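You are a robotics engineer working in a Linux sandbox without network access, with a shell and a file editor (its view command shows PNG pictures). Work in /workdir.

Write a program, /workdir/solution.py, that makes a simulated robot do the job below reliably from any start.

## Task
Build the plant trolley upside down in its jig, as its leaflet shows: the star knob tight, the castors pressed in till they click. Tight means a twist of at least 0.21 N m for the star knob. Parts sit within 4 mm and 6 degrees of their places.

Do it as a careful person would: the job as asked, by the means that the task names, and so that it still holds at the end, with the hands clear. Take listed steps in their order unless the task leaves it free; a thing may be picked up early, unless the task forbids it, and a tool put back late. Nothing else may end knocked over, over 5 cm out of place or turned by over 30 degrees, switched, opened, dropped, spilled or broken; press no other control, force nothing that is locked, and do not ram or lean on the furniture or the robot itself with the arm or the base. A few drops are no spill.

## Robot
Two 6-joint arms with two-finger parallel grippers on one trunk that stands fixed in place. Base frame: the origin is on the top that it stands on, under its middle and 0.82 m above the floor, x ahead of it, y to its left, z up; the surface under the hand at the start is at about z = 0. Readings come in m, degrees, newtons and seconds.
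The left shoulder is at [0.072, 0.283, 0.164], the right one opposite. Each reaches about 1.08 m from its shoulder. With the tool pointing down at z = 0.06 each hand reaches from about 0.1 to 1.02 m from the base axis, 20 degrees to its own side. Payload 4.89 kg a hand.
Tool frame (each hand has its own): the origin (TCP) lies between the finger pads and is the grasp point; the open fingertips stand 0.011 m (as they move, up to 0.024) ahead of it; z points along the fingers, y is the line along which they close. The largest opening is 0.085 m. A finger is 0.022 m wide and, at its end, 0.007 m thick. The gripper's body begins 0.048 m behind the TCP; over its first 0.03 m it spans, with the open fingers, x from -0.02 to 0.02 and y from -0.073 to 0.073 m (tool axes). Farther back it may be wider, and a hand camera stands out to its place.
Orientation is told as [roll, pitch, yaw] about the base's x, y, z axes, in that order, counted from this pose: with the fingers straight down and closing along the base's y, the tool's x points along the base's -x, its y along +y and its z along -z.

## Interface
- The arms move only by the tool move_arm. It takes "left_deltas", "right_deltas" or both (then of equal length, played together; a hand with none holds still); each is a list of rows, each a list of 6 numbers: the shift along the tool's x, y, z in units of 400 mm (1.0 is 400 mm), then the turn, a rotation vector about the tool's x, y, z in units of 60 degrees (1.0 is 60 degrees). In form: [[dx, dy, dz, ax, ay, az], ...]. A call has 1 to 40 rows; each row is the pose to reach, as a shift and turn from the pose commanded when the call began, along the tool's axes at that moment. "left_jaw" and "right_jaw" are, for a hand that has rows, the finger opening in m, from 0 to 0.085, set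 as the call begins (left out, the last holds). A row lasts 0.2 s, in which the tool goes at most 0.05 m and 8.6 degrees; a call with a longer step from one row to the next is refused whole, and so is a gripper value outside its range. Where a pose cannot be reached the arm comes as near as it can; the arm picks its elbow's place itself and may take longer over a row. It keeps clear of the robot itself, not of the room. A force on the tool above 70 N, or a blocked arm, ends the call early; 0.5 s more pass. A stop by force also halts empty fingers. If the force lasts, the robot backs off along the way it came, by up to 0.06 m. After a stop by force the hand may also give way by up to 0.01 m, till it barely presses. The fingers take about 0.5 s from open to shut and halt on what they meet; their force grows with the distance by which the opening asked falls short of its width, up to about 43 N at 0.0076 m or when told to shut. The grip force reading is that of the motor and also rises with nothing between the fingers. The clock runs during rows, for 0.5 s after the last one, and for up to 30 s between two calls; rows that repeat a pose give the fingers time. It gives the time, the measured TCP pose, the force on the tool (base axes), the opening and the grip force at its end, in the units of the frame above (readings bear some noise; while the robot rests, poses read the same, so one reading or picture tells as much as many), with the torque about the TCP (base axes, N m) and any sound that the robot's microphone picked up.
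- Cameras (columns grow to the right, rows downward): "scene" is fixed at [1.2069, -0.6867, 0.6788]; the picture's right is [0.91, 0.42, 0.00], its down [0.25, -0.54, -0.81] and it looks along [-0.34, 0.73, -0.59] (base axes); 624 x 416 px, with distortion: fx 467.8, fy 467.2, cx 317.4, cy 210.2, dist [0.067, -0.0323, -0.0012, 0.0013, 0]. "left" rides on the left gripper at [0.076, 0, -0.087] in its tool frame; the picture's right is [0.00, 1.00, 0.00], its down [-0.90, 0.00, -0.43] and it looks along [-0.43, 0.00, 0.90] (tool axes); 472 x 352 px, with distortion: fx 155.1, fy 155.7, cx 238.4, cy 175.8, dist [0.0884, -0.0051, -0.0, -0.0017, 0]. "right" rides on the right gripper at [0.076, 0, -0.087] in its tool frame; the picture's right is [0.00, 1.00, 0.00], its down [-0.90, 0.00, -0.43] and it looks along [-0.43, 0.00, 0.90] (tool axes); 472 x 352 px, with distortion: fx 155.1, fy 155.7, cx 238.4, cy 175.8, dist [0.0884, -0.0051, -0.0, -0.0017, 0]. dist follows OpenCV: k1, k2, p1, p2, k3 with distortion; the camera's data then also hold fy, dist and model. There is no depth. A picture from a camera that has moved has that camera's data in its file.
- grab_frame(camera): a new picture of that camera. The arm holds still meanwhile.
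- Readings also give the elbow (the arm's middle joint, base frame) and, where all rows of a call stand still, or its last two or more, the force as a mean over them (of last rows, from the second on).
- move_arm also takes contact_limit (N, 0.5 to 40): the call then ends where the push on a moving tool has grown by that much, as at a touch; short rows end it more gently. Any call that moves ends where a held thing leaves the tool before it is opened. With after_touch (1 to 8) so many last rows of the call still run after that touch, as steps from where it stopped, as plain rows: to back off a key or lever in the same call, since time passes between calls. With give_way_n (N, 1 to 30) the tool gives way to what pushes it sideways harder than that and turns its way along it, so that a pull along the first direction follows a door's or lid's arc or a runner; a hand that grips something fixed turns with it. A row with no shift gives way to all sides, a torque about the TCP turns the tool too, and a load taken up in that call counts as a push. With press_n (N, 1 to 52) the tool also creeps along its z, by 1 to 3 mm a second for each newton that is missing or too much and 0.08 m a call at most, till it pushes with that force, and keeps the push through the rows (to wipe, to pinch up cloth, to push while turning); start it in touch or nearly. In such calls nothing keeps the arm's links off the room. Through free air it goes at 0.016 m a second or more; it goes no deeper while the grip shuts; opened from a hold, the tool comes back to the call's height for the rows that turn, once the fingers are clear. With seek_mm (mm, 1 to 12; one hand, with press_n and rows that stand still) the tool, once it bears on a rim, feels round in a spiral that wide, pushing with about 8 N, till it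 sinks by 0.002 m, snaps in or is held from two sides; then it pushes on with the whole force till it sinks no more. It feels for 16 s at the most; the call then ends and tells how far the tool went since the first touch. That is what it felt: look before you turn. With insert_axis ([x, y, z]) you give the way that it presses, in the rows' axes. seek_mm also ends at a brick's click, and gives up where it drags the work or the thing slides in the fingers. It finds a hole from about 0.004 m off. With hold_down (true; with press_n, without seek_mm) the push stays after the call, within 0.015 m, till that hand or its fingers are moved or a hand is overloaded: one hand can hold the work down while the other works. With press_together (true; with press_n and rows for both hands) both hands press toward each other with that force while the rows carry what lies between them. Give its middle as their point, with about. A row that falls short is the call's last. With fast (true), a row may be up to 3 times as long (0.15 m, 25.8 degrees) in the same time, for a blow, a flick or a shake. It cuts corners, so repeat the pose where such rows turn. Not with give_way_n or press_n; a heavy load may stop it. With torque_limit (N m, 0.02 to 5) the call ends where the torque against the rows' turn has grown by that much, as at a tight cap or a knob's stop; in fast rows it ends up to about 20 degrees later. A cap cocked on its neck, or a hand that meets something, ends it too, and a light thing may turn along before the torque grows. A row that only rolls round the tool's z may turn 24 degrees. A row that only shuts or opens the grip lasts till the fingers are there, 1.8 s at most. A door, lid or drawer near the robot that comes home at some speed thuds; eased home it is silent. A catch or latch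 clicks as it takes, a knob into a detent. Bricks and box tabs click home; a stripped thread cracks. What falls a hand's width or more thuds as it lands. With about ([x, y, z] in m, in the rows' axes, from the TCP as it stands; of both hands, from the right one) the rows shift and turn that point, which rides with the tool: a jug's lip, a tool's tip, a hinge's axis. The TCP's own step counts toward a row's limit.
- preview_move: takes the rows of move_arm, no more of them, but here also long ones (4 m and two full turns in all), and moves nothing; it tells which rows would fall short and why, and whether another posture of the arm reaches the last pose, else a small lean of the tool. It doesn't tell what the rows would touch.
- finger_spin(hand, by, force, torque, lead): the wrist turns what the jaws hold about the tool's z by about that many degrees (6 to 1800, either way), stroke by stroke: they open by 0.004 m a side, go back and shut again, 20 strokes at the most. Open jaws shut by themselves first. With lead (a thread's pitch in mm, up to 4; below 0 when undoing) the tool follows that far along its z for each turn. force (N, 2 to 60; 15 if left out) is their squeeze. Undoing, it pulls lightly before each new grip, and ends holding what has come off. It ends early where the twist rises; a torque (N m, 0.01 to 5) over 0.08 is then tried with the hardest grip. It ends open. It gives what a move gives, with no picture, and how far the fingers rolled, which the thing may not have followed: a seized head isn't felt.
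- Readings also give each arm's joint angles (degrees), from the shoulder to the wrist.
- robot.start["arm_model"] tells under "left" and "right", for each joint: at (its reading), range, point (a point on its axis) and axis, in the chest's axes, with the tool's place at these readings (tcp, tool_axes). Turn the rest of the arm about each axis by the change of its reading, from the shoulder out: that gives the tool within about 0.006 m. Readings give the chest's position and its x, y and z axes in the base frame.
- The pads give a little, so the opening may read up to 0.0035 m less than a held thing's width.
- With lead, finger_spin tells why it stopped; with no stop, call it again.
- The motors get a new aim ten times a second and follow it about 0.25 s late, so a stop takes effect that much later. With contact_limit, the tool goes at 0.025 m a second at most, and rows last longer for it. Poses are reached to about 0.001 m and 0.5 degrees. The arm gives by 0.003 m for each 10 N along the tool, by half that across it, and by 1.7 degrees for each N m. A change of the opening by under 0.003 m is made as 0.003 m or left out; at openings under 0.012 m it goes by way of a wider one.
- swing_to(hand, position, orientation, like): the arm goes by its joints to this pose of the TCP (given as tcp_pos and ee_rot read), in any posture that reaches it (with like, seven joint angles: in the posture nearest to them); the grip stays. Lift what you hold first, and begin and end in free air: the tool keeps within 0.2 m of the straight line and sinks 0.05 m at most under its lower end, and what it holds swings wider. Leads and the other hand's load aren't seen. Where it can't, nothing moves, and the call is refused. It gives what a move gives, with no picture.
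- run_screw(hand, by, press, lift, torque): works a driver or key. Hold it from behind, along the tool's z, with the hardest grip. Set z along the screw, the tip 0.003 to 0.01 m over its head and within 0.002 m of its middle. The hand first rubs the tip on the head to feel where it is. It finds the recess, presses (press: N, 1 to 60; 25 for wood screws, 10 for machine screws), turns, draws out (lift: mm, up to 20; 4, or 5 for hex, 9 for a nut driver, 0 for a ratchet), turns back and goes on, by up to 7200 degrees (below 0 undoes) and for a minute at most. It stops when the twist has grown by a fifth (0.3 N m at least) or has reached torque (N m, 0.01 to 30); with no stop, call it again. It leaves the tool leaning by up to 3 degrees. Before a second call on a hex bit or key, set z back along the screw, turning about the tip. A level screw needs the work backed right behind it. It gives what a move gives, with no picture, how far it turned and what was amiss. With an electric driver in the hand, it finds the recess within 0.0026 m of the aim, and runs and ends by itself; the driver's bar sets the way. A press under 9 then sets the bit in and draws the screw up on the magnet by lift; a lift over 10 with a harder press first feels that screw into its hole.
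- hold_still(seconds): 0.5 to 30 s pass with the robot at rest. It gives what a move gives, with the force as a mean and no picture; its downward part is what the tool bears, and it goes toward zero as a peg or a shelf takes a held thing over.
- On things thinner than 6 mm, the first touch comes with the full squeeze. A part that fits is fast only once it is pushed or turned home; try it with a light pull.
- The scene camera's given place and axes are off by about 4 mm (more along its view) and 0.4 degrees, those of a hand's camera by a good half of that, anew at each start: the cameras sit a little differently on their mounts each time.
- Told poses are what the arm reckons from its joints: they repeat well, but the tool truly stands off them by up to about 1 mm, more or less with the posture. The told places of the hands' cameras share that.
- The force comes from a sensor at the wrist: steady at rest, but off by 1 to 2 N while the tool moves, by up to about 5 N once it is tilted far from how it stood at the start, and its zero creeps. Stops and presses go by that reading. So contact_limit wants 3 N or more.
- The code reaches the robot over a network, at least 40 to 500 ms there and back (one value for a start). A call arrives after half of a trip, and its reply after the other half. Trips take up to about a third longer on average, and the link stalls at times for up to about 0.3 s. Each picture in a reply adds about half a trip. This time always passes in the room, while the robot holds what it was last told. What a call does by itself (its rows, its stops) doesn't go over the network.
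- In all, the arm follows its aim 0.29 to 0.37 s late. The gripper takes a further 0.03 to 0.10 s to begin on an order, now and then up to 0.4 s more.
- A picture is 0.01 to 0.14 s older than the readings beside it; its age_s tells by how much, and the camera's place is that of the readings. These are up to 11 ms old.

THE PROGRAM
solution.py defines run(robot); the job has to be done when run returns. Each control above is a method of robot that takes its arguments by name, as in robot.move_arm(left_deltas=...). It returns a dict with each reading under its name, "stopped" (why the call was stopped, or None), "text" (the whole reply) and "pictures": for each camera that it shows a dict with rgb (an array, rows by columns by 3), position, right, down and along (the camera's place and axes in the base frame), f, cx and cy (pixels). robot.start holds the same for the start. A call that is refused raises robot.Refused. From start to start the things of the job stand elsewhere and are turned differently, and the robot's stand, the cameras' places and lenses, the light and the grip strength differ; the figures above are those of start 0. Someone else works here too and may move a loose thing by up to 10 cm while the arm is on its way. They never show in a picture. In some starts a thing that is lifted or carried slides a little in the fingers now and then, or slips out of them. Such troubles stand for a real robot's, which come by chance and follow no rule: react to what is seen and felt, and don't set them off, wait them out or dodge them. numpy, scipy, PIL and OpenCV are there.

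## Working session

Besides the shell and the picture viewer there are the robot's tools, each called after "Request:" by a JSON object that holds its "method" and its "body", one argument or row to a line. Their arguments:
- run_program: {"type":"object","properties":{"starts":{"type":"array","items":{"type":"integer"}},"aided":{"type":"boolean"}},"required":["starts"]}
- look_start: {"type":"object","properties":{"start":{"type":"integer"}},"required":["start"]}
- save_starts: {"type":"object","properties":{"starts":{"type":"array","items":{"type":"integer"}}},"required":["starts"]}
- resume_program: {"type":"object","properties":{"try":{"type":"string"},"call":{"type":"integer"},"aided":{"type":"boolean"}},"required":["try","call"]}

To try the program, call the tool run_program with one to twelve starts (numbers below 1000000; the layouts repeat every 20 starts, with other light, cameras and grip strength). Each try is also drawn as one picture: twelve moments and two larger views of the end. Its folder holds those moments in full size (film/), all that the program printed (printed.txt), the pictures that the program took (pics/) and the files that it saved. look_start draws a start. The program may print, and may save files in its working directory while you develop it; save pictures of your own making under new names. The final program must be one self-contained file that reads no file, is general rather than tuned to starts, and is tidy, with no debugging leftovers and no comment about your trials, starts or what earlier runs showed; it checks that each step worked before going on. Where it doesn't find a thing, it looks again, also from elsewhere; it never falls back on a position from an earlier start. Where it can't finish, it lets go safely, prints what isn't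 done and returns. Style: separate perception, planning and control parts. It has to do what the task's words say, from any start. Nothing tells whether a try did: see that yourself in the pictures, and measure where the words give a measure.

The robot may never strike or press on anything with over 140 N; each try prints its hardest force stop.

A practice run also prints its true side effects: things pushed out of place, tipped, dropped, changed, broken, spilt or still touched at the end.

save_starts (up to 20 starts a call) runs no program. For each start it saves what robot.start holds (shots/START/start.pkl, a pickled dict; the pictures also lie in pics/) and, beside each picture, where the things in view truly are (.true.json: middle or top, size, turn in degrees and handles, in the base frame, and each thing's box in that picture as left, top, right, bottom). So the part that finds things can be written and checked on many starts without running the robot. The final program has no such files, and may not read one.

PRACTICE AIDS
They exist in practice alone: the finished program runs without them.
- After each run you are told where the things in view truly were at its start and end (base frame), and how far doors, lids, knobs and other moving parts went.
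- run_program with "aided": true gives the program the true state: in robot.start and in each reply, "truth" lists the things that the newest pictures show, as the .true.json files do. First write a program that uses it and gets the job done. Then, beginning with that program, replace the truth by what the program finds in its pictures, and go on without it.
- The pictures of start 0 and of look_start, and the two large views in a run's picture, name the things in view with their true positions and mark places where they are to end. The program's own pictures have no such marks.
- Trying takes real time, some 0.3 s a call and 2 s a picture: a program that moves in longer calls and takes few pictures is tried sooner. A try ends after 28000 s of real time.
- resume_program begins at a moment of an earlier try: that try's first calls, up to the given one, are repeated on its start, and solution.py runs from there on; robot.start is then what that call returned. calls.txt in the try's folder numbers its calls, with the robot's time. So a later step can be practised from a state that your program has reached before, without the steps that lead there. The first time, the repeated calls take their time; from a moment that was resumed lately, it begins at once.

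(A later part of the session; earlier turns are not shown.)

```bash
cd /workdir; sed -n 380,620p src/1_perception.py
```

```text
        found, match = fit([view.among(world.near(place(hole), seat.base))], HOLE, hole, LEVEL_SPREAD)
        if match > LEAST_MATCH:
            seat.base.pose = shifted(seat.base.pose, place(found) - place(hole))
    return seen


def stuff_maps(view, kind, world):
    """For each stuff of a kind: how much each pixel speaks for it (1) or against it (-1); 0 where a look-alike is known."""
    stuffs = set(kind.appearance.stuffs)
    alike = {None} | stuffs | (GREYS if stuffs & GREYS else set())
    known = view.silhouette(carried(pose, piece.cloud) for pose, pieces in view.among(world.things()).screens
                            for piece in pieces if piece.solid and piece.stuff in alike)
    if 'wood' in stuffs:
        known |= ~view.silhouette([world.board.cloud])
    known[[0, -1]] = known[:, [0, -1]] = True
    maps = {stuff: np.where(known, 0.0, 2 * stands_out_as(stuff, view.rgb) - 1) for stuff in stuffs}
    return {stuff: cv2.GaussianBlur(image.astype(np.float32), (0, 0), 1.0) for stuff, image in maps.items()}


def stray_spots(views, kind, world, near, radius):
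    """Points where the pictures show a kind's colours on nothing known, the clearest and the nearest first."""
    pitch, size = 0.003, np.sort(kind.high - kind.low)[1]
    plane = np.stack(np.meshgrid(*(np.arange(-half, half, pitch) for half in BOARD.high[:2] + 0.08), [0], indexing='ij'), -1)[:, :, 0]
    layers = np.array([carried(world.board.pose, plane + UP * height) for height in 0.3 * size + np.array([0, 0.012, 0.024])])
    total, count = np.zeros((2,) + layers.shape[:3], np.float32)
    for view in views:
        likeness = np.clip(np.max(list(stuff_maps(view, kind, world).values()), axis=0) + 0.5, 0, 1)
        shown = view.shows(layers.reshape(-1, 3)).reshape(count.shape) & (unit(place(view.pose) - layers)[..., 2] > 0.6)
        total += shown * view.colours(view.project(layers), np.dstack([likeness] * 3))[..., 0] ** 3
        count += shown
    clearness = np.array([cv2.GaussianBlur(layer, (0, 0), 0.25 * size / pitch) - cv2.GaussianBlur(layer, (0, 0), 0.7 * size / pitch)
                          for layer in total / (count + 0.5)])
    clearness /= 1 + (layers[..., 2] - world.floor) / 0.2
    best = clearness.max(axis=0)
    peaks = np.argwhere((best > 0.02) & (best == cv2.dilate(best, np.ones((13, 13)))))
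    spots = [(layers[clearness[:, i, j].argmax(), i, j], best[i, j]) for i, j in peaks]
    ranked = [(value / (1 + (length((spot - near)[:2]) / radius) ** 2), spot) for spot, value in spots]
    return [spot for value, spot in sorted(ranked, key=lambda item: -item[0]) if value > 0.015]


def coverage(views, maps, kind, poses):
    """For each pose, how well the part's silhouettes would cover its colours in the pictures."""
    look, total = kind.appearance, 0.0
    points = carried(poses, look.points)
    for view, images in zip(views, maps):
        to_eye = np.einsum('ij,ijk->ik', place(view.pose) - points.mean(axis=1), poses[:, :3, :3])
        areas = look.areas[(to_eye @ look.DIRECTIONS.T).argmax(axis=1)]
        pixels = view.project(points).astype(np.float32)
        for stuff, image in images.items():
            own = look.stuffs == stuff
            total += (cv2.remap(image, pixels[:, own].copy(), None, cv2.INTER_LINEAR) * areas[:, own]).sum(axis=1)
    return total / len(views)


def climb(score, pivot, spread, count):
    """Scatters poses round a pivot and lets each climb a score; the weaker ones drop out. Returns the rest, best first."""
    random = np.random.default_rng(0)
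    spread = np.r_[spread[:3], np.radians(spread[3:])]
    poses = twisted(pivot, random.normal(size=(count, 6)) * spread)
    scores = score(poses)
    for step in range(48):
        stride = np.minimum(spread, [0.005] * 3 + [0.3 * (step % 2)] * 3) * 0.95 ** step
        tried = twisted(poses, random.normal(size=(len(poses), 6)) * stride)
        gains = score(tried) - scores
        poses[gains > 0], scores = tried[gains > 0], scores + np.maximum(gains, 0)
        if step % 8 == 7:
            best = np.argsort(-scores)[:int(0.65 * len(scores))]
            poses, scores = poses[best], scores[best]
    return poses


def distinct(poses, kind, most):
    """The first poses that are clearly turned against each other."""
    kept = []
    for pose in poses:
        alike = turned(pose, kind.turns)[:, :3, :3]
        if len(kept) < most and all(np.einsum('ijk,jk->i', alike, other[:3, :3]).max() < 2.9 for other in kept):
            kept.append(pose)
    return kept


def settled(kind, pose, world):
    """A measured pose, set right by what is under the part: level if it nearly is, and bearing on the nearest support."""
    if kind is WASHER and pose[2, 2] < 0:
        pose = pose @ frame(*2 * kind.middle, roll=180)
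    if abs(pose[2, 2]) > 0.993 and kind is not CROSS_BEAM:
        pose = frame(*carried(pose, [kind.middle])[0], heading(pose), roll=180 * (pose[2, 2] < 0)) @ frame(*-kind.middle)
    cloud = carried(pose, kind.cloud)
    gaps = [cloud[:, 2] - world.ground(cloud)]
    for thing in world.near(place(pose)):
        gap = cloud[:, 2] - thing.cloud[:, 2].max()
        gaps.append(gap[(gap > -0.003) & (thing.box.distance(cloud - np.outer(gap + 0.001, UP)) < 0)])
    least = np.concatenate(gaps).min()
    return shifted(pose, -least * UP) if least < 0.003 else pose


def find_tumbled(views, kind, point, world):
    """The part that lies near a point, any way up, as (pose, match)."""
    maps = [stuff_maps(view, kind, world) for view in views]
    things = world.near(point)
    views = [view.among(things) for view in views]
    boxes = [thing.box for thing in things if thing.kind is not CASTOR and thing.box.distance(point) < length(kind.high - kind.low)]
    centred = frame(*-kind.middle)

    def likelihood(poses):
        """Its colours count for a pose, and reaching into the ground or, unless it stands in a hole, into things against it."""
        clouds = carried(poses, kind.appearance.points[:40])
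        sunk = [world.ground(clouds) - clouds[..., 2]] + [-box.distance(clouds) * (poses[:, 2, 2:3] < 0.99) for box in boxes]
        return coverage(views, maps, kind, poses) - np.clip(np.max(sunk, axis=(0, 2)) - 0.002, 0, None) / 0.02

    shift = max(0.008, (kind.high - kind.low).max() / 7)
    swarm = climb(lambda poses: likelihood(poses @ centred), frame(*point), (shift, shift, 0.008, kind.tumbles, kind.tumbles, 170), 1500)
    found = [fit(views, kind.whole, pose, (0.004, 0.004, 0.004, 10, 10, 10), pose @ inverse(centred), (4.0, 3.0, 2.0, 2.0, 1.5))
             for pose in distinct(swarm @ centred, kind, 16)]
    scores = likelihood(np.array([pose for pose, _ in found]))
    best = (scores + [match for _, match in found]).argmax()
    return settled(kind, found[best][0], world), found[best][1] * (scores[best] > 0.1)


def between_pads(tool):
    """A frame between the finger pads, with y across them and z along them as steeply down as can be."""
    return tool @ frame(z=0.015, pitch=np.degrees(np.arctan2(-tool[2, 0], -tool[2, 2])))


def find_gripped(view, tool, load):
    """How a part lies in the fingers that closed on it where it rested, and how well the picture bears that out."""
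    kind, pivot, taken = load.part.kind, between_pads(tool), tool @ load.hold
    spread = (0.001, 0.002, 0.0002, 0.2, 0.3, 8.0 if kind is KNOB else 0.3)
    found = [(*fit([view], kind.edges(taken), shifted(taken, aside * pivot[:3, 0]), spread, pivot, (4.0, 3.0, 2.0, 1.5)), aside)
             for aside in (0, -0.0025, 0.0025)]
    pose, match, _ = max(found, key=lambda item: item[1] - 20 * abs(item[2]))
    return (inverse(tool) @ pose, match) if match > LEAST_MATCH else (load.hold, 0.0)


def find_held(view, tool, load):
    """How a carried part lies in the fingers: as before or, if the picture tells so, slid and tipped between the pads."""
    hold = load.hold if load.match else find_gripped(view, tool, load)[0]
    kind, pivot, taken = load.part.kind, between_pads(tool), tool @ hold
    edges = kind.edges(taken)
    pose, match = fit([view], edges, taken, (0.00005, 0.001, 0.00005, 0.1, 0.1, 0.1), pivot, (3.0, 2.0, 1.5))
    taken = pose if match > LEAST_MATCH else taken
    found = [(max(match, 0.35) + 0.17, taken)]
    if match < max(load.match, 0.7) - 0.12:
        for slide, tip in itertools.product(np.arange(-0.004 * bool(load.doubts), 0.027, 0.003), (0, -6, 6, -14, 14, -25, 25, -38, 38)):
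            slid, sway = pivot @ frame(z=slide), 400 * max(slide - 0.005, 0)
            guess = slid @ frame(pitch=tip) @ inverse(pivot) @ taken
            if Part(kind, guess).box.distance(place(tool @ frame(z=0.02))) < 0.004:
                pose, match = fit([view], edges, guess, (0.0004, 0.0005, 0.002, 0.2, 1 + abs(tip) / 4 + sway, 0.3), slid)
                tipped = tilt(inverse(taken) @ pose) - 1.5 * sway
                found.append((match - np.interp(tipped, (0, 8, 40), (0, 0.1, 0.18)), pose))
    pose = max(found, key=lambda item: item[0])[1]
    if length(place(pose) - place(taken)) > 0.01:
        pivot = shifted(pivot, Part(kind, pose).middle - place(pivot))
        pose = fit([view], edges, pose, (0.002, 0.0005, 0.002, 0.2, 8, 0.3), pivot, (3.0, 3.0, 2.0, 2.0))[0]
    return inverse(tool) @ pose


def find_beams(views, world):
    """Beams that lie flat, known by their pairs of holes, as (pose, match)."""
    holes = []
    for view in views:
        for spot in likely_spots(view, world.board, HOLE.patches[0], HOLE.stands, 16):
            pose, match = fit([view], HOLE, sweep(view, HOLE, frame(*spot), 0.004), LEVEL_SPREAD)
            if match > LEAST_MATCH and all(length(place(pose) - hole) > 0.01 for hole in holes):
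                holes.append(place(pose))
    guesses = [frame(*(a + b) / 2, yaw=np.degrees(np.arctan2(*(b - a)[1::-1])))
               for a, b in itertools.combinations(holes, 2) if abs(length(a - b) - 2 * HOLE_PITCH) < 0.012]
    return [max((fit([view], STUDDED_BEAM, guess, LEVEL_SPREAD) for view in views
                 if view.shows(carried(guess, circle(HOLE_PITCH, count=2))).any()), key=lambda found: found[1])
            for guess in guesses]


def find_parts(views, kind, world):
    """All upright parts of a kind that the pictures agree on, as (pose, match), the best first."""
    if kind is CROSS_BEAM:
        return sorted((item for item in find_beams(views, world) if item[1] > SURE_MATCH), key=lambda item: -item[1])
    found = []
    for view, patch in itertools.product(views, kind.patches):
        for spot in likely_spots(view, world.board, patch, kind.stands + patch[2], 12):
            if any(match > 0.85 and Part(kind, pose).box.distance(spot) < 0 for pose, match in found):
                continue
            pose, match = recognise(view, kind, frame(*spot[:2], world.floor + kind.stands), 0.3 * patch[1])
            if match > LEAST_MATCH and view.shows_well(kind, pose):
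                matches = [match] + [fit([other], kind, sweep(other, kind, pose, 0.003), LEVEL_SPREAD)[1]
                                     for other in views if other is not view and other.shows_well(kind, pose)]
                found.append((pose, sum(matches) / (len(matches) + 0.15)))
    return sorted((item for item in found if item[1] > LEAST_MATCH), key=lambda item: -item[1])


def find_marks(views, world):
    """Round holes at the heights where the kit has them, as (kind, pose)."""
    marks = []
    for kind, view in itertools.product((SOCKET, GUARD, HOLE), views):
        patch = kind.patches[0]
        for spot in likely_spots(view, world.board, patch, kind.stands + patch[2], 10):
            if all(length(spot - place(pose)) > 0.025 for _, pose in marks):
                pose, match = recognise(view, kind, frame(*spot[:2], world.floor + kind.stands), 0.3 * patch[1])
                if match > 0.85 and view.shows_well(kind, pose):
                    marks.append((SOCKET if kind is SOCKET else HOLE, pose))
    return marks


def calibrate(views, marks):
    """How a hand's camera truly sits on its mount, from round marks that it saw from several sides."""
    mount = np.zeros(6)
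    spread = np.r_[[0.003] * 3, [np.radians(0.25)] * 3]
    points = np.array([place(pose) for _, pose in marks])
    for radius in (0.008, 0.002):
        sightings = []
        for view, (number, (kind, _)) in itertools.product(views, enumerate(marks)):
            view.remount(mount)
            guess = frame(*points[number])
            around = carried(guess, circle(0.02, count=8))
            if view.shows(around).all() and unit(place(view.pose) - points[number])[2] > 0.7:
                pose, match = fit([view], kind, sweep(view, kind, guess, radius), LEVEL_SPREAD)
                if match > 0.65:
                    sightings.append((view, number, view.project(place(pose))))

        def misses(values):
            moved = points + np.c_[values[6:].reshape(-1, 2), np.zeros(len(points))] * 0.01
            errors = [values]
            for view, number, pixel in sightings:
                view.remount(values[:6] * spread)
                errors.append((view.project(moved[number]) - pixel) / 0.3)
            return np.concatenate(errors)

        solved = least_squares(misses, np.r_[mount / spread, np.zeros(2 * len(points))], loss='soft_l1', f_scale=1.5)
        mount = solved.x[:6] * spread
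        points[:, :2] += solved.x[6:].reshape(-1, 2) * 0.01
    for view in views:
        view.remount(mount)
    return mount, len(sightings), float(np.median(np.abs(solved.fun[len(solved.x):])) * 0.3 if sightings else np.inf)
```

```bash
cd /workdir; cat src/2_planning.py
```

```text
# ======================================================================================
# Planning
# ======================================================================================

SIDES = ('left', 'right')
LEANS = (0, 4, 8, 12, 16, 20, 23, 25, 27, 30, 33)
ROW_SHIFT, ROW_TURN = 0.04, 8.0
FINGER_PLAY = 0.014             # how much wider than a part the fingers open
LINK_HEIGHT = 0.06              # that the arm keeps over the table
MOVE_COST = 4.0                 # of setting a part down on its way, in units of strain
EASY_COST = 25.0                # under which a plan is taken without seeking a longer one


class ArmModel:
    """The links of one arm, for telling whether it reaches a pose and where they lie then."""

    def __init__(self, start, side):
        model = start['arm_model'][side]
        chest = np.array(start['chest axes'])
        points = np.array(model['point']) @ chest + start['chest position']
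        axes = np.array(model['axis']) @ chest
        self.base = points[0]
        self.upper, self.fore = (length(np.cross(points[b] - points[a], axes[1])) for a, b in ((1, 3), (3, 4)))
        self.offset = (points[5] - points[0]) @ axes[1]
        self.wrist = abs((points[6] - points[5]) @ axes[5])
        self.tool = abs((np.array(model['tcp']) - model['point'][5]) @ model['axis'][6])
        widest = np.radians(model['range'][3][1])
        self.span = np.sqrt(self.upper ** 2 + self.fore ** 2 - 2 * self.upper * self.fore * np.cos(widest))
        self.most_roll = model['range'][6][1]

    def solve(self, poses):
        """For each pose: reach to spare, bearing, wrist roll, and spheres (x, y, z, radius) around the links."""
        along = poses[:, :3, 2]
        hub = place(poses) - self.tool * along
        out = hub - self.base
        bearing = np.arctan2(out[:, 1], out[:, 0]) - np.arcsin(np.clip(self.offset / length(out[:, :2], axis=1), -1, 1))
        ahead = np.c_[np.cos(bearing), np.sin(bearing), np.zeros(len(poses))]
        across = np.cross(UP, ahead)
        neck = unit(np.cross(along, across))
        knuckle = hub - self.wrist * neck
        wrist = knuckle - self.offset * across
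        stretch = length(wrist - self.base, axis=1)
        rise = np.arcsin((wrist - self.base)[:, 2] / stretch) + np.arccos(np.clip(
            (self.upper ** 2 + stretch ** 2 - self.fore ** 2) / (2 * self.upper * stretch), -1, 1))
        elbow = self.base + self.upper * (np.cos(rise)[:, None] * ahead + np.sin(rise)[:, None] * UP)
        front = -poses[:, :3, 0]
        roll = np.degrees(np.arctan2((np.cross(front, neck) * along).sum(axis=1), (front * neck).sum(axis=1)))
        inward = np.sign(self.offset) * across
        links = [(elbow + 0.02 * inward, elbow + 0.14 * inward, 0.058, 4),
                 (elbow + 0.007 * inward, wrist + 0.007 * inward, 0.039, 18),
                 (wrist, knuckle, 0.041, 6), (knuckle, hub, 0.041, 4), (hub, hub + 0.084 * along, 0.04, 4)]
        spheres = [np.c_[a + (b - a) * share, np.full(len(poses), radius)]
                   for a, b, radius, count in links for share in np.linspace(0, 1, count)]
        return self.span - stretch, np.degrees(bearing), roll, np.stack(spheres, axis=1)


def gripper_spheres(opening):
    """Spheres (x, y, z, radius) round the gripper, its fingertips as far out as when they close on something."""
    tip, gap = fingertip_reach(opening - FINGER_PLAY), opening / 2
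    finger = [(x, gap + y, tip, 0.0) for x in (-PAD_WIDTH / 2, PAD_WIDTH / 2) for y in (0.0, 0.007)]
    finger += [(0.0, gap + 0.0035, tip - 0.0035, 0.0035)] + [(x, gap + 0.008, tip - 0.018, 0.008) for x in (-0.004, 0.004)]
    finger += [(0.0, gap + 0.015, tip - 0.038, 0.015), (0.0, 0.053, -0.063, 0.02)]
    body = [(0, 0, -0.085, 0.04), (0, 0, -0.125, 0.04), (*place(CAMERA_IN_TOOL), 0.025)]
    return np.vstack([finger, np.array(finger) * (1, -1, 1, 1), body])


def load_spheres(load):
    kind = load.part.kind
    points = cuboid(kind.low, kind.high, ((kind.high - kind.low) / 0.02).astype(int) + 2)
    return np.c_[carried(load.hold, points), np.zeros(len(points))]


def leaning(yaw, lean=0.0, towards=0.0):
    """A tool pose at the origin, the fingers leaning out of the vertical towards a heading."""
    return frame(yaw=towards, pitch=-lean) @ frame(yaw=yaw - towards) @ FINGERS_DOWN


def look_pose(work):
    """The pose from which the hand's camera shows the spot where the fingers are to work."""
    look = work @ frame(x=-0.04, z=-0.07)
    look[..., 2, 3] = np.maximum(look[..., 2, 3], work[..., 2, 3] + 0.045)
    return look


def way_out(tool, part, width):
    """The shift that takes open fingers clear of a part: upwards, but along the faces of the pads."""
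    way = unit(UP - tool[2, 1] * tool[:3, 1])
    lowest = (carried(tool, gripper_spheres(width + FINGER_PLAY)[:4, :3]) @ way).min()
    return way * ((part.cloud @ way).max() - lowest + 0.01)


@dataclass
class Grip:
    """A tool pose in a part's axes. With a plain one, from above and across its y, the part can be fitted."""
    pose: np.ndarray
    width: float
    cost: float
    plain: bool


@functools.cache
def plain_grips(kind):
    grips, deepest = [], max(depth for _, depth in kind.grasps)
    for (spot, depth), lean, way, yaw in itertools.product(kind.grasps, LEANS, (1, -1), (0, 180)):
        if lean or way > 0:
            slope = np.radians(lean)
            aside = max(PAD_WIDTH / 2 - kind.bite / max(np.tan(slope), 1e-6), 0.0) * np.cos(slope)
            tip = frame(spot + way * aside, kind.middle[1], PAD_WIDTH / 2 * np.sin(slope) - depth)
            grips.append(Grip(tip @ leaning(yaw, way * lean) @ frame(z=-fingertip_reach(kind.width)), kind.width,
                              600 * (deepest - depth), plain=kind is not KNOB or not lean))
    return grips


@functools.cache
def pinch_grips(kind):
    """Grips from all round each of a kind's pinches, where no wider bit of the part comes between the pads."""
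    grips, points = [], surface_points(kind.pieces)[0]
    holds = ((0.0, 0.011, 1.0), (0.0, 0.006, 1.5), (0.0, 0.003, 3.0), (0.006, 0.004, 3.0), (-0.006, 0.004, 3.0))
    for (pinch, width), pitch, yaw, (aside, past, cost) in itertools.product(kind.pinches, ROUND, (0, 180), holds):
        tip = pinch @ frame(pitch=pitch) @ frame(x=aside, z=past, yaw=yaw)
        x, y, z = carried(inverse(tip), points).T
        covered = (np.abs(x) < PAD_WIDTH / 2 + 0.0015) & (z < 0.0015)
        if np.abs(y[covered]).max() < width / 2 + 0.0008 and z[covered].min() > -0.06:
            grips.append(Grip(tip @ frame(z=-fingertip_reach(width)), width, cost, plain=False))
    return grips


@dataclass
class Transfer:
    """One hand's way to take a part, turned about its z, and to put it somewhere."""
    cost: float
    side: str
    part: Part
    turn: float
    grip: Grip
    target: Seat

    @property
    def pick(self):
        return self.part.pose @ frame(yaw=self.turn) @ self.grip.pose


class Planner:
    def __init__(self, start, world):
        self.arms = {side: ArmModel(start, side) for side in SIDES}
        self.world = world

    def margins(self, side, poses, opening, without=None, load=None):
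        """For each pose, what is to spare: reach, wrist roll, room for the links and room for the hand."""
        arm = self.arms[side]
        reach, _, roll, links = arm.solve(poses)
        link_room = (np.minimum(self.world.leaflet.box.distance(links[..., :3]), links[..., 2] - LINK_HEIGHT) - links[..., 3]).min(axis=1)
        spheres = np.vstack([gripper_spheres(opening)] + ([load_spheres(load)] if load else []))
        centres = carried(poses, spheres[:, :3])
        hand_room = (centres[..., 2] - self.world.ground(centres) - spheres[:, 3]).min(axis=1)
        for box in [thing.box for thing in self.world.things(without)]:
            near = (box.distance(place(poses)) < 0.2) & (reach > -0.01)
            hand_room[near] = np.minimum(hand_room[near], (box.distance(centres[near]) - spheres[:, 3]).min(axis=1))
        return reach, arm.most_roll - np.abs(roll), link_room, hand_room

    def strain(self, side, poses, opening, without=None):
        """How ill each pose suits the arm; infinite where it can't be taken."""
        reach, roll, link_room, hand_room = self.margins(side, poses, opening, without)
        possible = (reach > 0.002) & (roll > 2) & (link_room > 0.002) & (hand_room > 0)
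        tight = sum(weight * np.exp(-np.maximum(margin, -0.02) / scale) for margin, weight, scale in (
            (reach, 3, 0.006), (roll, 3, 3.0), (link_room, 10, 0.011), (hand_room, 2, 0.003)))
        lean = np.degrees(np.arccos(np.clip(-poses[:, 2, 2], -1, 1)))
        return np.where(possible, tight + lean / 20 + 4 * np.maximum(-poses[:, 2, 0], 0) + 4 * np.abs(poses[:, 2, 1]), np.inf)

    def work_strain(self, side, part, poses, grips, leeway=0.001, most_slant=0.22):
        """The same for holding a part at each pose by each grip, where the fingers may stop short by some leeway."""
        tools = poses[:, None] @ np.array([grip.pose for grip in grips])
        upward = tools[..., 2, :3]
        fair = (upward[..., 2] < -0.47) & (upward[..., 0] > -0.67) & (np.abs(upward[..., 1]) < most_slant)
        strains = np.full(fair.shape, np.inf)
        widths = np.array([grip.width for grip in grips])
        for width in np.unique(widths):
            chosen = fair & (widths == width)
            work = tools[chosen]
            strain = np.zeros(len(work))
            for weight, stage in ((1.0, shifted(work, leeway * UP)), (0.3, shifted(work, (part.kind.travel + 0.012) * UP)), (0.3, look_pose(work))):
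                left = np.isfinite(strain)
                if left.any():
                    strain[left] += weight * self.strain(side, stage[left], width + FINGER_PLAY, part)
            strains[chosen] = strain
        return strains

    def put_strain(self, side, part, seat, grips):
        """For each of a seat's turns and each grip, the strain of putting a part there."""
        strains = self.work_strain(side, part, turned(seat.pose, seat.turns), grips, 0.004 if seat.final else 0.001)
        return np.where([grip.plain or not seat.final for grip in grips], strains, np.inf)

    def pick_strain(self, side, part, grips):
        """For each of a part's turns and each grip, the strain of taking it, which is more where that failed before."""
        poses = turned(part.pose, part.kind.turns)
        strains = self.work_strain(side, part, poses, grips, most_slant=0.6) + [grip.cost for grip in grips]
        tools = poses[:, None] @ np.array([grip.pose for grip in grips])
        for failed in part.failed:
            strains += 8 * np.exp(5 * (np.abs(tools[..., :3, 1] @ failed[:3, 1]) + tools[..., :3, 2] @ failed[:3, 2] - 2))
        return strains

    def free_spots(self, without, room, apart):
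        """Points on the board with nothing within some room, the freest first and some way apart."""
        steps = [np.arange(room - half, half - room + 1e-6, 0.025) for half in BOARD.high[:2]]
        spots = carried(self.world.board.pose, list(itertools.product(*steps, [0.0])))
        gaps = np.min([thing.box.distance(spots + 0.01 * UP) for thing in self.world.things(without)], axis=0)
        chosen = []
        for index in np.argsort(-gaps)[:np.count_nonzero(gaps > room)]:
            if all(length(spots[index] - spot) > apart for spot in chosen):
                chosen.append(spots[index])
        return chosen

    def stops(self, part, rests, apart):
        """Where a part may be left on its way: on free spots of the board, a castor also in an empty socket."""
        kind, board, stops = part.kind, self.world.board, []
        for (roll, pitch), spot in itertools.product(rests, self.free_spots(part, 0.05, apart)):
            rest = frame(roll=roll, pitch=pitch)
            rest = shifted(rest, -carried(rest, [kind.middle])[0] * (1, 1, 0) - UP * carried(rest, kind.cloud)[:, 2].min())
            span = 360 if (roll + pitch) % 180 else 360 // len(kind.turns)
            stops += [Seat(kind, board, inverse(board.pose) @ frame(*spot, yaw) @ rest, final=False) for yaw in range(0, span, 30)]
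        for socket in self.world.all(SOCKET) if kind is CASTOR else ():
            if socket.fitted and all(length(place(other.pose) - place(socket.pose)) > 0.01 for other in self.world.all(CASTOR) if other is not part):
                stops += [Seat(kind, socket, frame(yaw=yaw), final=False) for yaw in range(0, 360, 30)]
        return stops

    def onward(self, part, seat, stops, grips):
        """For the seat and each stop: the least cost of getting a part that is left there into the seat."""
        costs = np.array([grip.cost for grip in grips])
        strains = np.array([[self.put_strain(side, part, target, grips).min(axis=0) for side in SIDES] for target in [seat] + stops])
        left = np.r_[0.0, np.full(len(stops), np.inf)]
        for _ in range(6):
            in_hand = (strains + left[:, None, None]).min(axis=0)
            left[1:] = MOVE_COST + (strains[1:] + costs + in_hand).min(axis=(1, 2))
        return left, strains + left[:, None, None]

    def choices(self, part, rests):
        """Ever wider choices of stops and grips: none, upright for changing hands, and lying for turning it over."""
        kind = part.kind
        yield [], plain_grips(kind)
        yield self.stops(part, [rest for rest in rests if not any(rest)], 0.03), plain_grips(kind)
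        yield self.stops(part, rests, 0.09), plain_grips(kind) + pinch_grips(kind)

    def transfer(self, parts, seat):
        """The first move of the easiest way to bring one of the parts into a seat, or None."""
        options, rests = [], seat.kind.rests
        if tilt(parts[0].pose) > 45 and all(frame(roll=roll, pitch=pitch)[2, :3] @ parts[0].pose[2, :3] < 0.97 for roll, pitch in rests):
            rests += (attitude(parts[0].pose),)
        for stops, grips in self.choices(parts[0], rests):
            targets = [seat] + stops
            left, totals = self.onward(parts[0], seat, stops, grips)
            for part, (number, side) in itertools.product(parts, enumerate(SIDES)):
                picks = self.pick_strain(side, part, grips)
                index = (picks.min(axis=0) + totals[:, number].min(axis=0)).argmin()
                grip, stop = grips[index], totals[:, number, index].argmin()
                cost, turn, target_turn = self.least_roll(side, part, targets[stop], grip, picks[:, index])
                options.append(Transfer(cost + left[stop], side, part, turn, grip, targets[stop].turned(target_turn)))
            if min(option.cost for option in options) < EASY_COST:
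                break
        return min((option for option in options if np.isfinite(option.cost)), key=lambda option: option.cost, default=None)

    def least_roll(self, side, part, target, grip, picks):
        """The cost and the turns at both ends of a move, taking those that roll the wrist least."""
        first, second = (self.arms[side].solve(turned(pose, turns) @ grip.pose)[2]
                         for pose, turns in ((part.pose, part.kind.turns), (target.pose, target.turns)))
        costs = (picks + np.abs(first) / 600)[:, None] + self.put_strain(side, part, target, [grip]).T + np.abs(first[:, None] - second) / 300
        pick, put = np.unravel_index(costs.argmin(), costs.shape)
        return costs.min(), part.kind.turns[pick], target.turns[put]

    def target(self, side, load, seat):
        """Where to put a part as it lies in the fingers now, or None."""
        part, options = load.part, []
        grip = Grip(inverse(load.hold), load.width, 0.0, plain=load.doubts < 2)
        for stops, grips in self.choices(part, part.kind.rests):
            for target, left in zip([seat] + stops, self.onward(part, seat, stops, grips)[0]):
                costs = self.put_strain(side, part, target, [grip])[:, 0] + left
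                options.append((costs.min(), target.turned(target.turns[costs.argmin()])))
            cost, target = min(options, key=lambda option: option[0])
            if cost < EASY_COST:
                break
        return target if np.isfinite(cost) and load.doubts < 4 else None

    def drag(self, part):
        """How shut fingers can draw a part towards free room: the side, the tool's pose on its top and the shift; or None."""
        cloud, boxes = part.cloud, [thing.box for thing in self.world.near(part.middle, part)]
        top = cloud[cloud[:, 2] > cloud[:, 2].max() - 0.002].mean(axis=0)
        inward = unit((place(self.world.board.pose) - top) * (1, 1, 0))
        shift = max(circle(0.03, count=16), key=lambda way: 0.1 * way @ inward + sum(
            min([box.distance(cloud + share * way).min() for box in boxes] + [0.03]) for share in (0.2, 0.6, 1.0)))
        options = []
        for side in SIDES:
            poses = self.fan(side, top, ROUND) @ frame(z=-fingertip_reach(0.0))
            strains = sum(self.strain(side, shifted(poses, way), 0.0, part) for way in (0.002 * UP, shift + 0.002 * UP, 0.03 * UP))
            options.append((strains.min(), side, poses[strains.argmin()]))
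        strain, side, pose = min(options, key=lambda option: option[0])
        return (side, pose, shift) if np.isfinite(strain) else None

    def fan(self, side, point, yaws):
        """Tool poses at a point, with the fingers leaning more and more away from the shoulder."""
        bearing = np.degrees(np.arctan2(*(point - self.arms[side].base)[1::-1]))
        return np.array([frame(*point) @ leaning(heading(self.world.board.pose) + yaw, lean, bearing) for yaw in yaws for lean in LEANS])

    def viewpoints(self, side, point, yaws, offset):
        """For each yaw that allows one, the easiest pose at some offset from a point; and what they cost together."""
        poses, cost = [], 0.0
        for yaw in yaws:
            fan = np.concatenate([self.fan(side, point, [yaw]) @ frame(*offset) @ frame(z=-back) for back in (0, 0.03)])
            strains = self.strain(side, fan, FULL_OPENING) + np.repeat((0, 2), len(LEANS))
            cost += min(strains.min(), 30)
            poses += [fan[strains.argmin()]] if np.isfinite(strains.min()) else []
        return poses, cost

    def park(self, side):
        """A pose over the board's end, out of the other hand's way."""
        corner = (BOARD.low[0] + 0.06, np.sign(self.arms[side].base[1]) * (BOARD.high[1] - 0.04), 0.19)
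        return frame(*carried(self.world.board.pose, [corner])[0]) @ FINGERS_DOWN

    def between(self, side, start, goal):
        """Poses along the straight way to a goal, turning the way round that the wrist allows."""
        ends = np.array([start, goal])
        _, bearing, roll, _ = self.arms[side].solve(ends)
        axis = np.cross(-UP, ends[:, :3, 2])
        leans = unit(axis) * np.arcsin(np.clip(length(axis, axis=1, keepdims=True), 0, 1))
        upright = Rotation.from_rotvec(-leans).as_matrix() @ ends[:, :3, :3] @ FINGERS_DOWN[:3, :3]
        yaws = bearing + roll + wrapped(np.array([heading(turn) for turn in upright]) - bearing - roll)
        turn = abs(yaws[1] - yaws[0]) + np.degrees(length(leans[1] - leans[0]))
        count = int(np.ceil(max(length(place(goal) - place(start)) / ROW_SHIFT, turn / ROW_TURN, 1e-6)))
        shares = np.arange(1, count + 1)[:, None] / count
        poses = np.array([frame(yaw=yaw) @ FINGERS_DOWN for yaw in yaws[0] + (yaws[1] - yaws[0]) * shares[:, 0]])
        poses[:, :3, :3] = Rotation.from_rotvec(leans[0] + (leans[1] - leans[0]) * shares).as_matrix() @ poses[:, :3, :3]
        return shifted(poses, place(start) + (place(goal) - place(start)) * shares)

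    def route(self, side, start, goal, opening, load=None):
        """Poses that lead to a goal, passing as low as leaves room all round."""
        without = load.part if load else None
        at_ends = [margin.min() for margin in self.margins(side, np.array([start, goal]), opening, without, load)]
        wanted = np.minimum((0.004, 1.0, 0.03, 0.02), np.array(at_ends) - 0.001)
        best, choice = np.inf, None
        for height, along_tool in itertools.product(np.arange(min(start[2, 3], goal[2, 3]), 0.45, 0.02), (True, False)):
            corners = [start]
            for end in (start, goal):
                way = end[:3, 2] / end[2, 2] if along_tool else UP
                corners += [shifted(end, (height - end[2, 3]) * way)] if end[2, 3] < height - 0.005 else []
            legs = [self.between(side, a, b) for a, b in zip(corners, corners[1:] + [goal])]
            poses = np.concatenate([np.concatenate([leg, leg[-1:]]) for leg in legs])[:-1]
            fine = np.concatenate([poses, shifted(poses, (place(np.concatenate([[start], poses[:-1]])) - place(poses)) / 2)])
            least = np.array([margin.min() for margin in self.margins(side, fine, opening, without, load)])
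            lack = np.maximum(wanted - least, 0) @ (3.0, 0.001, 1.0, 2.0)
            if lack < best - 0.001:
                best, choice = lack, poses
            if best < 0.001:
                break
        return choice
```

```bash
cd /workdir; cat src/3_control.py
```

```text
# ======================================================================================
# Control
# ======================================================================================

class Setback(Exception):
    """A step went wrong in a way that another attempt may mend."""


class Stuck(Exception):
    """The job can't go on."""


class Hand:
    """One arm: keeps track of its commanded pose and offers guarded moves."""

    ROW_UNITS = np.r_[[0.4] * 3, [np.radians(60)] * 3]

    def __init__(self, robot, side):
        self.robot, self.side = robot, side
        self.load, self.clicks = None, 0
        self.read(robot.start)
        self.aim = self.pose.copy()

    def read(self, reply):
        roll, pitch, yaw = reply[f'{self.side}_ee_rot']
        self.pose = frame(*reply[f'{self.side}_tcp_pos'], yaw, pitch, roll) @ FINGERS_DOWN
        self.force = np.array(reply[f'{self.side}_ft_force'])
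        self.opening = reply[f'{self.side}_width']
        self.stopped = reply.get('stopped') or ''
        heard = ' '.join(line for line in reply.get('text', '').splitlines() if line.startswith('heard'))
        self.clicks += 'snap' in heard or 'click' in heard

    @property
    def height(self):
        return place(self.pose)[2]

    def command(self, poses, jaw=None, **options):
        """Plays rows through these poses. Tells whether they ran to their end."""
        rows = [(twist_between(self.aim, pose) / self.ROW_UNITS).tolist() for pose in poses]
        if jaw is not None:
            options[f'{self.side}_jaw'] = float(np.clip(jaw, 0, FULL_OPENING))
        self.read(self.robot.move_arm(**{f'{self.side}_deltas': rows}, **options))
        if 'line' in self.stopped:
            way = unit(place(poses[-1]) - place(self.aim))
            self.aim = shifted(self.aim, way * ((place(self.pose) - place(self.aim)) @ way))
        elif self.stopped or 'press_n' in options:
            self.aim = self.pose.copy()
        else:
            self.aim = poses[-1].copy()
        if self.load and self.opening < self.load.width / 2:
            raise Setback(f'the {self.unload().kind.name} slipped out')
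        return not self.stopped

    def unload(self):
        """Takes note that the load is no longer held, and that nothing is known yet of where it ends up."""
        part = self.load.part
        part.pose, part.lost, self.load = self.pose @ self.load.hold, True, None
        return part

    def travel(self, poses, jaw=None):
        """Follows a path through free air."""
        for first in range(0, len(poses), 20):
            if not self.command(poses[first:first + 20], jaw if first == 0 else None):
                raise Setback(f'the {self.side} hand was stopped on its way')
        miss = twist_between(self.aim, self.pose)
        if length(miss[:3]) > 0.006 or length(miss[3:]) > 0.05:
            self.aim = self.pose.copy()
            raise Setback(f'the {self.side} hand fell short')
        self.aim = twisted(self.aim, 0.3 * miss)

    def line(self, goal, step):
        twist = twist_between(self.aim, goal)
        count = int(np.ceil(max(length(twist[:3]) / step, np.degrees(length(twist[3:])) / 5, 1e-6)))
        return np.array([twisted(self.aim, twist * (index + 1) / count) for index in range(count)])

    def glide(self, goal, step=0.02, jaw=None):
        """A short straight move through free air."""
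        self.travel(self.line(goal, step), jaw)

    def creep(self, shift, limit=5.0):
        """A slow straight move that ends at a touch. Tells whether it touched."""
        return not self.command(self.line(shifted(self.aim, shift), 0.004), contact_limit=limit)

    def seek(self, reach):
        """Feels round on a rim for the way down, so many mm wide. Tells whether it found one."""
        return not self.command([self.aim] * 2, press_n=8, seek_mm=reach, insert_axis=(-self.aim[2, :3]).tolist())

    def lower(self, height, slack, reach):
        """Goes down to a height, feeling for the way in where it stops short. Tells whether it came within some slack."""
        def arrived():
            return self.clicks > 0 or self.height < height + slack

        for _ in range(3):
            self.creep((height - 0.003 - self.height) * UP)
            over_rim = shifted(self.aim, 0.002 * UP)
            if not (arrived() or self.seek(reach) or arrived()):
                self.glide(over_rim)
                reach += 2
            elif arrived():
                return True
        return False

    def wipe(self, shift):
        """Slides the fingertips along, bearing down lightly."""
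        self.command(self.line(shifted(self.aim, shift), 0.004), press_n=4, insert_axis=(-self.aim[2, :3]).tolist())

    def set_fingers(self, opening):
        self.command([self.aim] * 2, opening)

    def grasp(self, width):
        """Shuts the fingers softly, then hard. Tells whether they hold something of that width."""
        shut = self.command([self.aim] * 2, width - 0.002) and self.command([self.aim] * 2, 0.0)
        return shut and abs(self.opening - width) < 0.004

    def relax(self):
        """Takes the push off whatever the hand bears on."""
        if length(place(self.pose) - place(self.aim)) > 0.0012:
            self.command(self.line(shifted(self.aim, place(self.pose) - place(self.aim)), 0.006))

    def press(self, most):
        """Pushes straight down in small steps till something clicks. Tells whether it did."""
        rest, start = self.force.copy(), self.height
        for _ in range(20):
            push = self.force - rest
            if self.clicks or push[2] > most or start - self.height > 0.008:
                break
            self.command([shifted(self.aim, np.r_[np.clip(push[:2] / 5000, -0.0015, 0.0015), -0.003])])
        return self.clicks > 0

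    def screw(self, torque, lead):
        """Turns what is between the fingers till it is tight. Tells whether it became so."""
        for _ in range(6):
            self.read(self.robot.finger_spin(hand=self.side, by=1800, force=20, torque=torque, lead=lead))
            self.aim = self.pose.copy()
            if self.stopped:
                break
        return 'torque' in self.stopped

    def picture(self):
        return self.robot.grab_frame(camera=self.side)['pictures'][self.side]


class Station:
    """Both hands at the bench: takes each about while the other is out of its way, and lets them look."""

    def __init__(self, hands, planner):
        self.hands, self.planner, self.world = hands, planner, planner.world
        self.mounts = {side: np.zeros(6) for side in SIDES}
        self.parked = set()

    def go(self, hand, goal, opening=None):
        for other in self.hands.values():
            if other is not hand:
                self.park(other)
        self.parked.discard(hand)
        hand.travel(self.planner.route(hand.side, hand.aim, goal, max(hand.opening, opening or 0.0), hand.load), opening)

    def park(self, hand):
        if hand not in self.parked:
            hand.travel(self.planner.route(hand.side, hand.aim, self.planner.park(hand.side), hand.opening, hand.load))
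            self.parked.add(hand)

    def look(self, hand):
        view = View.of_hand(hand.picture(), hand.pose, hand.opening, self.mounts[hand.side], hand.side)
        view.balance(self.world.board)
        return view

    def views_of(self, point, yaws, offset, sides=SIDES):
        """Pictures of a point from several sides, by the hand that gets there best."""
        options = {side: self.planner.viewpoints(side, point, yaws, offset) for side in sides}
        hand, views = self.hands[min(sides, key=lambda side: options[side][1])], []
        for pose in options[hand.side][0]:
            try:
                self.go(hand, pose, FULL_OPENING)
            except Setback as setback:
                print(f'Looking from where the hand is: {setback}.')
            views.append(self.look(hand))
        return views
```

```bash
cd /workdir; cat src/4_job.py
```

```text
# ======================================================================================
# The job
# ======================================================================================

ROUNDS = 14                     # moves and mishaps that one part may take
KNOB_TORQUE, KNOB_LEAD = 0.32, 1.0
MOST_PRESS = 46.0
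FROM_ABOVE = (-0.04, 0.0, -0.18)        # the tool's offsets from a point that its camera is to show
FROM_NEAR = (-0.04, 0.0, -0.1)
FROM_ASIDE = (0.02, 0.0, -0.075)
THREE_SIDES = (110, 0, -110)


def find_bench(robot, hands):
    """The kit's board and its leaflet, from the scene camera."""
    picture = robot.start['pictures']['scene']
    for _ in range(3):
        view = View.of_scene(picture)
        board = find_board(view)
        if board:
            view.balance(board)
            leaflet = find_leaflet(view, board)
            if leaflet:
                return World(board, leaflet)
        for hand in hands.values():
            hand.glide(shifted(hand.aim, (0, 0.05 * np.sign(place(hand.aim)[1]), 0.06)))
        picture = robot.grab_frame(camera='scene')['pictures']['scene']
    raise Stuck('the kit and its leaflet were not found')


class Scout:
    """Finds the kit's parts at the start, and again whenever one is not where it was."""

    def __init__(self, station):
        self.station, self.planner, self.world = station, station.planner, station.world

    def scan(self, stations, across):
        """Pictures along the board, looking one way on the way out and the other on the way back."""
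        points = list(carried(self.world.board.pose, [(across, along, 0.0) for along in stations]))
        return [view for yaw, way in ((90, 1), (-90, -1)) for point in points[::way]
                for view in self.station.views_of(point, [yaw], FROM_ABOVE)]

    def further_views(self, first=None):
        """One set of pictures after another: round a first point if one is given, then along the board's two sides."""
        if first is not None:
            yield self.station.views_of(first, (90, -90), FROM_ABOVE)
        for across in (0.04, -0.07):
            yield self.scan((-0.36, -0.2, 0.0, 0.2, 0.36), across)

    def calibrate(self, side, views, marks):
        """Finds how a hand's camera sits, by looking at holes from three sides till the sightings agree."""
        points = sorted((place(pose) for _, pose in marks), key=lambda point: self.planner.viewpoints(side, point, THREE_SIDES, FROM_NEAR)[1])
        for point in points[:3]:
            views += self.station.views_of(point, THREE_SIDES, FROM_NEAR, [side])
            self.station.mounts[side], sightings, scatter = calibrate(views, marks)
            if sightings >= 8 and scatter < 0.35:
                break

    def take_stock(self, views):
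        """Adds the parts that the pictures show to the list. Tells whether the kit is complete."""
        world = self.world
        for kind in LOOSE_KINDS:
            for pose, match in find_parts(views, kind, world):
                along = abs(pose[:3, 0] @ world.board.pose[:3, 1]) > 0.95
                in_jig = kind is CROSS_BEAM and along and length((place(pose) - place(world.board.pose))[:2]) < 0.03
                part = Part(STUDDED_BEAM if in_jig else kind, pose, fitted=in_jig)
                room = all(other.box.distance(part.middle) > 0.005 for other in world.parts)
                room &= all(label.box.distance(part.middle) > 0.03 for label in world.fixtures)
                if room and match > SURE_MATCH - 0.05 and len(world.all(part.kind)) < kind.count:
                    world.parts.append(part)
        return all(len(world.all(kind)) == kind.count for kind in LOOSE_KINDS + (STUDDED_BEAM,))

    def survey(self):
        world = self.world
        views = self.scan((-0.3, -0.1, 0.1, 0.3), -0.02)
        marks = find_marks(views, world)
        if not marks:
            raise Stuck('no part of the kit was found')
        for side in SIDES[::-1]:
            self.calibrate(side, [view for view in views if view.side == side], marks)
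        world.board.pose = fit_sheet(views, BOARD, world.board.pose)
        world.fixtures = find_labels(views, world.board)
        sight_leaflet(views, world.leaflet)
        complete = self.take_stock(views) or any(map(self.take_stock, self.further_views()))
        if not (complete or world.all(STUDDED_BEAM)):
            raise Stuck('the studded beam was not found in its jig')
        world.add_fixtures()
        world.parts += [Part(kind, shifted(world.board.pose, 0.1 * UP), lost=True)
                        for kind in LOOSE_KINDS for _ in range(kind.count - len(world.all(kind)))]

    def study(self, part, spot):
        """Looks closely at a spot from three sides. Tells whether the part is there, and notes how it lies."""
        views = self.station.views_of(spot, THREE_SIDES, FROM_ASIDE)
        if len(views) < 2:
            views += self.station.views_of(spot, (60, 170, -60), FROM_NEAR)
        for point in stray_spots(views, part.kind, self.world, spot, 0.025)[:1]:
            pose, match = find_tumbled(views, part.kind, point, self.world)
            if match > LEAST_MATCH:
                part.pose, part.lost, part.astray = pose, False, True
        return not part.lost

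    def search(self, part):
        """Looks for a part: where it last was, then round that place, then all over the board."""
        last, tried = part.middle, []
        if last[2] < self.world.floor + 0.06 and self.study(part, last):
            return
        for views in self.further_views(np.r_[last[:2], self.world.floor]):
            spots = stray_spots(views, part.kind, self.world, last, 0.25)
            for spot in [spot for spot in spots if all(length((spot - other)[:2]) > 0.015 for other in tried)][:4]:
                tried.append(spot)
                if self.study(part, spot):
                    return
        raise Stuck(f'the {part.kind.name} was not found')


class Fitter:
    """Brings parts into their seats one move at a time, planning anew after each."""

    def __init__(self, station, scout):
        self.station, self.scout, self.planner, self.world = station, scout, station.planner, station.world

    def take(self, transfer):
        """Looks at a part and grips it."""
        hand, part, width = self.station.hands[transfer.side], transfer.part, transfer.grip.width
        self.station.go(hand, look_pose(transfer.pick), width + FINGER_PLAY)
        if not sight(self.station.look(hand), part, self.world):
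            part.lost = True
            part.failed.append(transfer.pick)
            raise Setback(f'the {part.kind.name} is not where it was')
        clear = way_out(transfer.pick, part, width)
        hand.glide(shifted(transfer.pick, clear))
        hand.creep(place(transfer.pick) - place(hand.aim))
        if (place(hand.pose) - place(transfer.pick)) @ unit(clear) > 0.0025 or not hand.grasp(width):
            part.lost = True
            part.failed.append(transfer.pick)
            self.back_off(hand, part, width)
            raise Setback(f'the fingers missed the {part.kind.name}')
        part.failed.clear()
        hand.load, hand.clicks = Load(part, inverse(hand.pose) @ part.pose @ frame(yaw=transfer.turn), width), 0
        hand.load.hold, hand.load.match = find_gripped(self.station.look(hand), hand.pose, hand.load)
        return hand

    def lift(self, hand):
        part = hand.load.part
        part.pose, part.astray = hand.pose @ hand.load.hold, True
        hand.glide(shifted(hand.aim, max(part.kind.travel + 0.015, self.world.floor + 0.045 - part.cloud[:, 2].min()) * UP))

    def back_off(self, hand, part, width):
        """Opens the fingers and takes them clear of a part."""
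        hand.relax()
        hand.set_fingers(width + FINGER_PLAY)
        hand.glide(shifted(hand.aim, way_out(hand.pose, part, width)))

    def let_go(self, hand):
        width, part = hand.load.width, hand.unload()
        self.back_off(hand, part, width)
        return part

    def put_down(self, hand):
        """Lowers the load onto whatever is under it and lets go."""
        hand.creep(-carried(hand.pose @ hand.load.hold, hand.load.part.kind.cloud)[:, 2].min() * UP)
        return self.let_go(hand)

    def drag(self, part):
        """Draws a part that the fingers can't get round into the open."""
        way = self.planner.drag(part)
        if way is None:
            raise Stuck(f'the {part.kind.name} is out of reach')
        hand, pose, shift = self.station.hands[way[0]], *way[1:]
        self.station.go(hand, shifted(pose, 0.03 * UP), 0.0)
        part.lost = True
        part.failed.clear()
        if hand.creep(-0.045 * UP, 4.0):
            hand.wipe(shift)
        hand.glide(shifted(hand.aim, 0.04 * UP))

    def carry(self, hand, seat):
        """Carries the load near a seat and sees how it lies in the fingers. Gives the picture taken there."""
        load = hand.load
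        self.station.go(hand, look_pose(seat.pose @ inverse(load.hold)))
        view = self.station.look(hand)
        before, load.hold = load.hold, find_held(view, hand.pose, load)
        load.part.pose = hand.pose @ load.hold
        if tilt(inverse(before) @ load.hold) > 4 or length(place(before) - place(load.hold)) > 0.007:
            load.doubts += 2 * (seat.kind is KNOB and seat.final)
            raise Setback(f'the {seat.kind.name} slid in the fingers')
        return view

    def set_down(self, hand, seat):
        """Leaves the load on the board. Unless it stands upright there, it may roll and has to be found again."""
        self.carry(hand, seat)
        hand.glide(shifted(seat.pose @ inverse(hand.load.hold), 0.012 * UP))
        part = self.put_down(hand)
        if tilt(seat.pose) < 1:
            part.pose, part.lost = frame(*place(part.pose)[:2], place(seat.pose)[2], heading(part.pose)), False

    def insert(self, hand, seat):
        """Lowers the load into a seat: a guard a little outside and then home, a knob just onto its bolt."""
        load, kind, base = hand.load, seat.kind, seat.base
        seen = sight_seat(self.carry(hand, seat), seat, self.world)
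        if seat.final and base.kind in (GUARD, SOCKET) and not (seen and base.seat.holds(base, 0.0045)):
            base.fitted, base.astray, base.lost, load.doubts = False, True, not seen, max(load.doubts, 2)
            raise Setback(f'the {base.kind.name} has left its seat')
        goal, outward = seat.pose @ inverse(load.hold), seat.pose[:3, 0]
        short = 0.0 if seat.final else 0.006
        for height in (0.012, 0.004):
            hand.glide(shifted(goal, 0.002 * outward * (kind is GUARD) + (kind.travel + height) * UP))
        if kind is KNOB:
            hand.creep(-0.012 * UP)
            hand.seek(3)
        elif not hand.lower(place(goal)[2] + short, kind.slack - short / 2, 2 if kind is GUARD else 3):
            load.doubts += 1
            raise Setback(f'the {kind.name} did not go in')
        if kind is GUARD:
            hand.creep(outward * ((place(goal) - place(hand.pose)) @ outward - 0.001) + 0.001 * UP, 6.0)

    def stamp(self, hand, castor):
        """Presses a castor home with the fingertips on its tyres. Tells whether it clicked."""
        axle = carried(castor.pose, [AXLE])[0]
        on_tyres = shifted(hand.aim, axle - place(hand.aim)) @ frame(z=-TYRE_RADIUS - fingertip_reach(TYRE_GAP))
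        hand.glide(shifted(on_tyres, 0.01 * UP), jaw=TYRE_GAP)
        clicked = hand.creep(-0.018 * UP) and hand.press(MOST_PRESS + 8)
        hand.glide(shifted(on_tyres, 0.015 * UP))
        return clicked

    def finish(self, hand, seat, pose):
        """Makes the load fast in its seat if it needs that, lets go and checks that it is there."""
        part, kind, look = hand.load.part, seat.kind, look_pose(pose @ inverse(hand.load.hold))
        if kind is KNOB:
            hand.unload()
            part.fast = hand.screw(KNOB_TORQUE, KNOB_LEAD)
            self.back_off(hand, part, kind.width)
        else:
            part.fast = kind is CASTOR and hand.press(MOST_PRESS)
            self.let_go(hand)
        part.pose = pose
        if kind is CASTOR and not part.fast:
            part.fast = self.stamp(hand, part)
        self.station.go(hand, look)
        if not (sight(self.station.look(hand), part, self.world) and seat.holds(part)) or kind is KNOB and not part.fast:
            raise Setback(f'the {kind.name} does not seem to sit right')
        part.lost, part.fitted = False, True

    def fetch(self, seat):
        """Makes the next move with a part for a seat, with one that has gone astray first."""
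        for part in self.world.parts:
            if part.lost:
                self.scout.search(part)
        parts = self.world.loose(seat.kind)
        parts = [part for part in parts if part.astray][:1] or parts
        part = parts[0]
        if seat.holds(part) and (part.fast or seat.kind not in FASTENED_KINDS):
            part.fitted = True
        elif len(part.failed) > 2 or not (transfer := self.planner.transfer(parts, seat)):
            self.drag(part)
        elif seat.holds(part) and transfer.target.final:
            self.finish(self.take(transfer), seat, part.pose)
        else:
            hand = self.take(transfer)
            self.lift(hand)
            self.deliver(hand, transfer.target)

    def deliver(self, hand, seat):
        if seat is None:
            self.put_down(hand)
        elif seat.base is self.world.board:
            self.set_down(hand, seat)
        elif seat.final:
            self.insert(hand, seat)
            self.finish(hand, seat, seat.pose)
        else:
            self.insert(hand, seat)
            part = self.let_go(hand)
            part.pose, part.lost = shifted(seat.pose, 0.002 * UP), False

    def rise(self):
        for hand in self.station.hands.values():
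            if hand.height < self.world.floor + 0.11:
                with contextlib.suppress(Setback):
                    hand.glide(shifted(hand.aim, 0.035 * UP))

    def install(self, seat):
        """Fills a seat. Gives the part that is in it."""
        parts = self.world.loose(seat.kind)
        for _ in range(ROUNDS):
            try:
                hand = next((hand for hand in self.station.hands.values() if hand.load), None)
                if hand:
                    self.deliver(hand, self.planner.target(hand.side, hand.load, seat))
                elif not seat.base.fitted:
                    self.install(seat.base.seat)
                else:
                    self.fetch(seat)
            except Setback as setback:
                print(f'Trying again: {setback}.')
                self.rise()
            for part in parts:
                if part.fitted:
                    part.seat = seat
                    return part
        raise Stuck(f'the {seat.kind.name} could not be fitted')

    def withdraw(self):
        """Puts down what is still held and takes both hands clear."""
        for hand in sorted(self.station.hands.values(), key=lambda hand: hand in self.station.parked):
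            with contextlib.suppress(Setback):
                if hand.load:
                    self.put_down(hand)
                self.station.park(hand)


def build(fitter, world):
    """The leaflet's steps, in their order."""
    studded = world.all(STUDDED_BEAM)[0]
    if studded.pose[:3, 0] @ world.board.pose[:3, 1] < 0:
        studded.pose = studded.pose @ frame(yaw=180)
    cross = fitter.install(Seat(CROSS_BEAM, studded, frame(yaw=90)))
    if cross.pose[:3, 0] @ studded.pose[:3, 1] < 0:
        cross.pose = cross.pose @ frame(yaw=180)
    fitter.install(Seat(WASHER, studded, frame(z=0.003)))
    fitter.install(Seat(KNOB, studded, frame(z=0.024)))
    ends = [(cross, 180), (studded, 0), (cross, 0), (studded, 180)]
    guards = [fitter.install(Seat(GUARD, beam, frame(yaw=yaw) @ frame(x=HOLE_PITCH, z=0.003))) for beam, yaw in ends]
    sockets = [fitter.install(Seat(SOCKET, guard, frame(z=0.006))) for guard in guards]
    for socket, (beam, _) in zip(sockets, ends):
        fitter.install(Seat(CASTOR, socket, frame(yaw=heading(beam.pose) - heading(socket.pose))))


def report(parts):
    done = [part.kind for part in parts if part.fitted and (part.fast or part.kind not in FASTENED_KINDS)]
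    left = [f'{kind.count - done.count(kind)} x {kind.name}' for kind in LOOSE_KINDS if done.count(kind) < kind.count]
    print('Not done: ' + ', '.join(left) + '.' if left else 'The trolley is built.')


def run(robot):
    hands = {side: Hand(robot, side) for side in SIDES}
    fitter = None
    try:
        world = find_bench(robot, hands)
        station = Station(hands, Planner(robot.start, world))
        fitter = Fitter(station, Scout(station))
        fitter.scout.survey()
        build(fitter, world)
    except (Stuck, Setback, robot.Refused) as trouble:
        print(f'Giving up: {trouble}.')
    if fitter:
        fitter.withdraw()
    report(fitter.world.parts if fitter else [])
```

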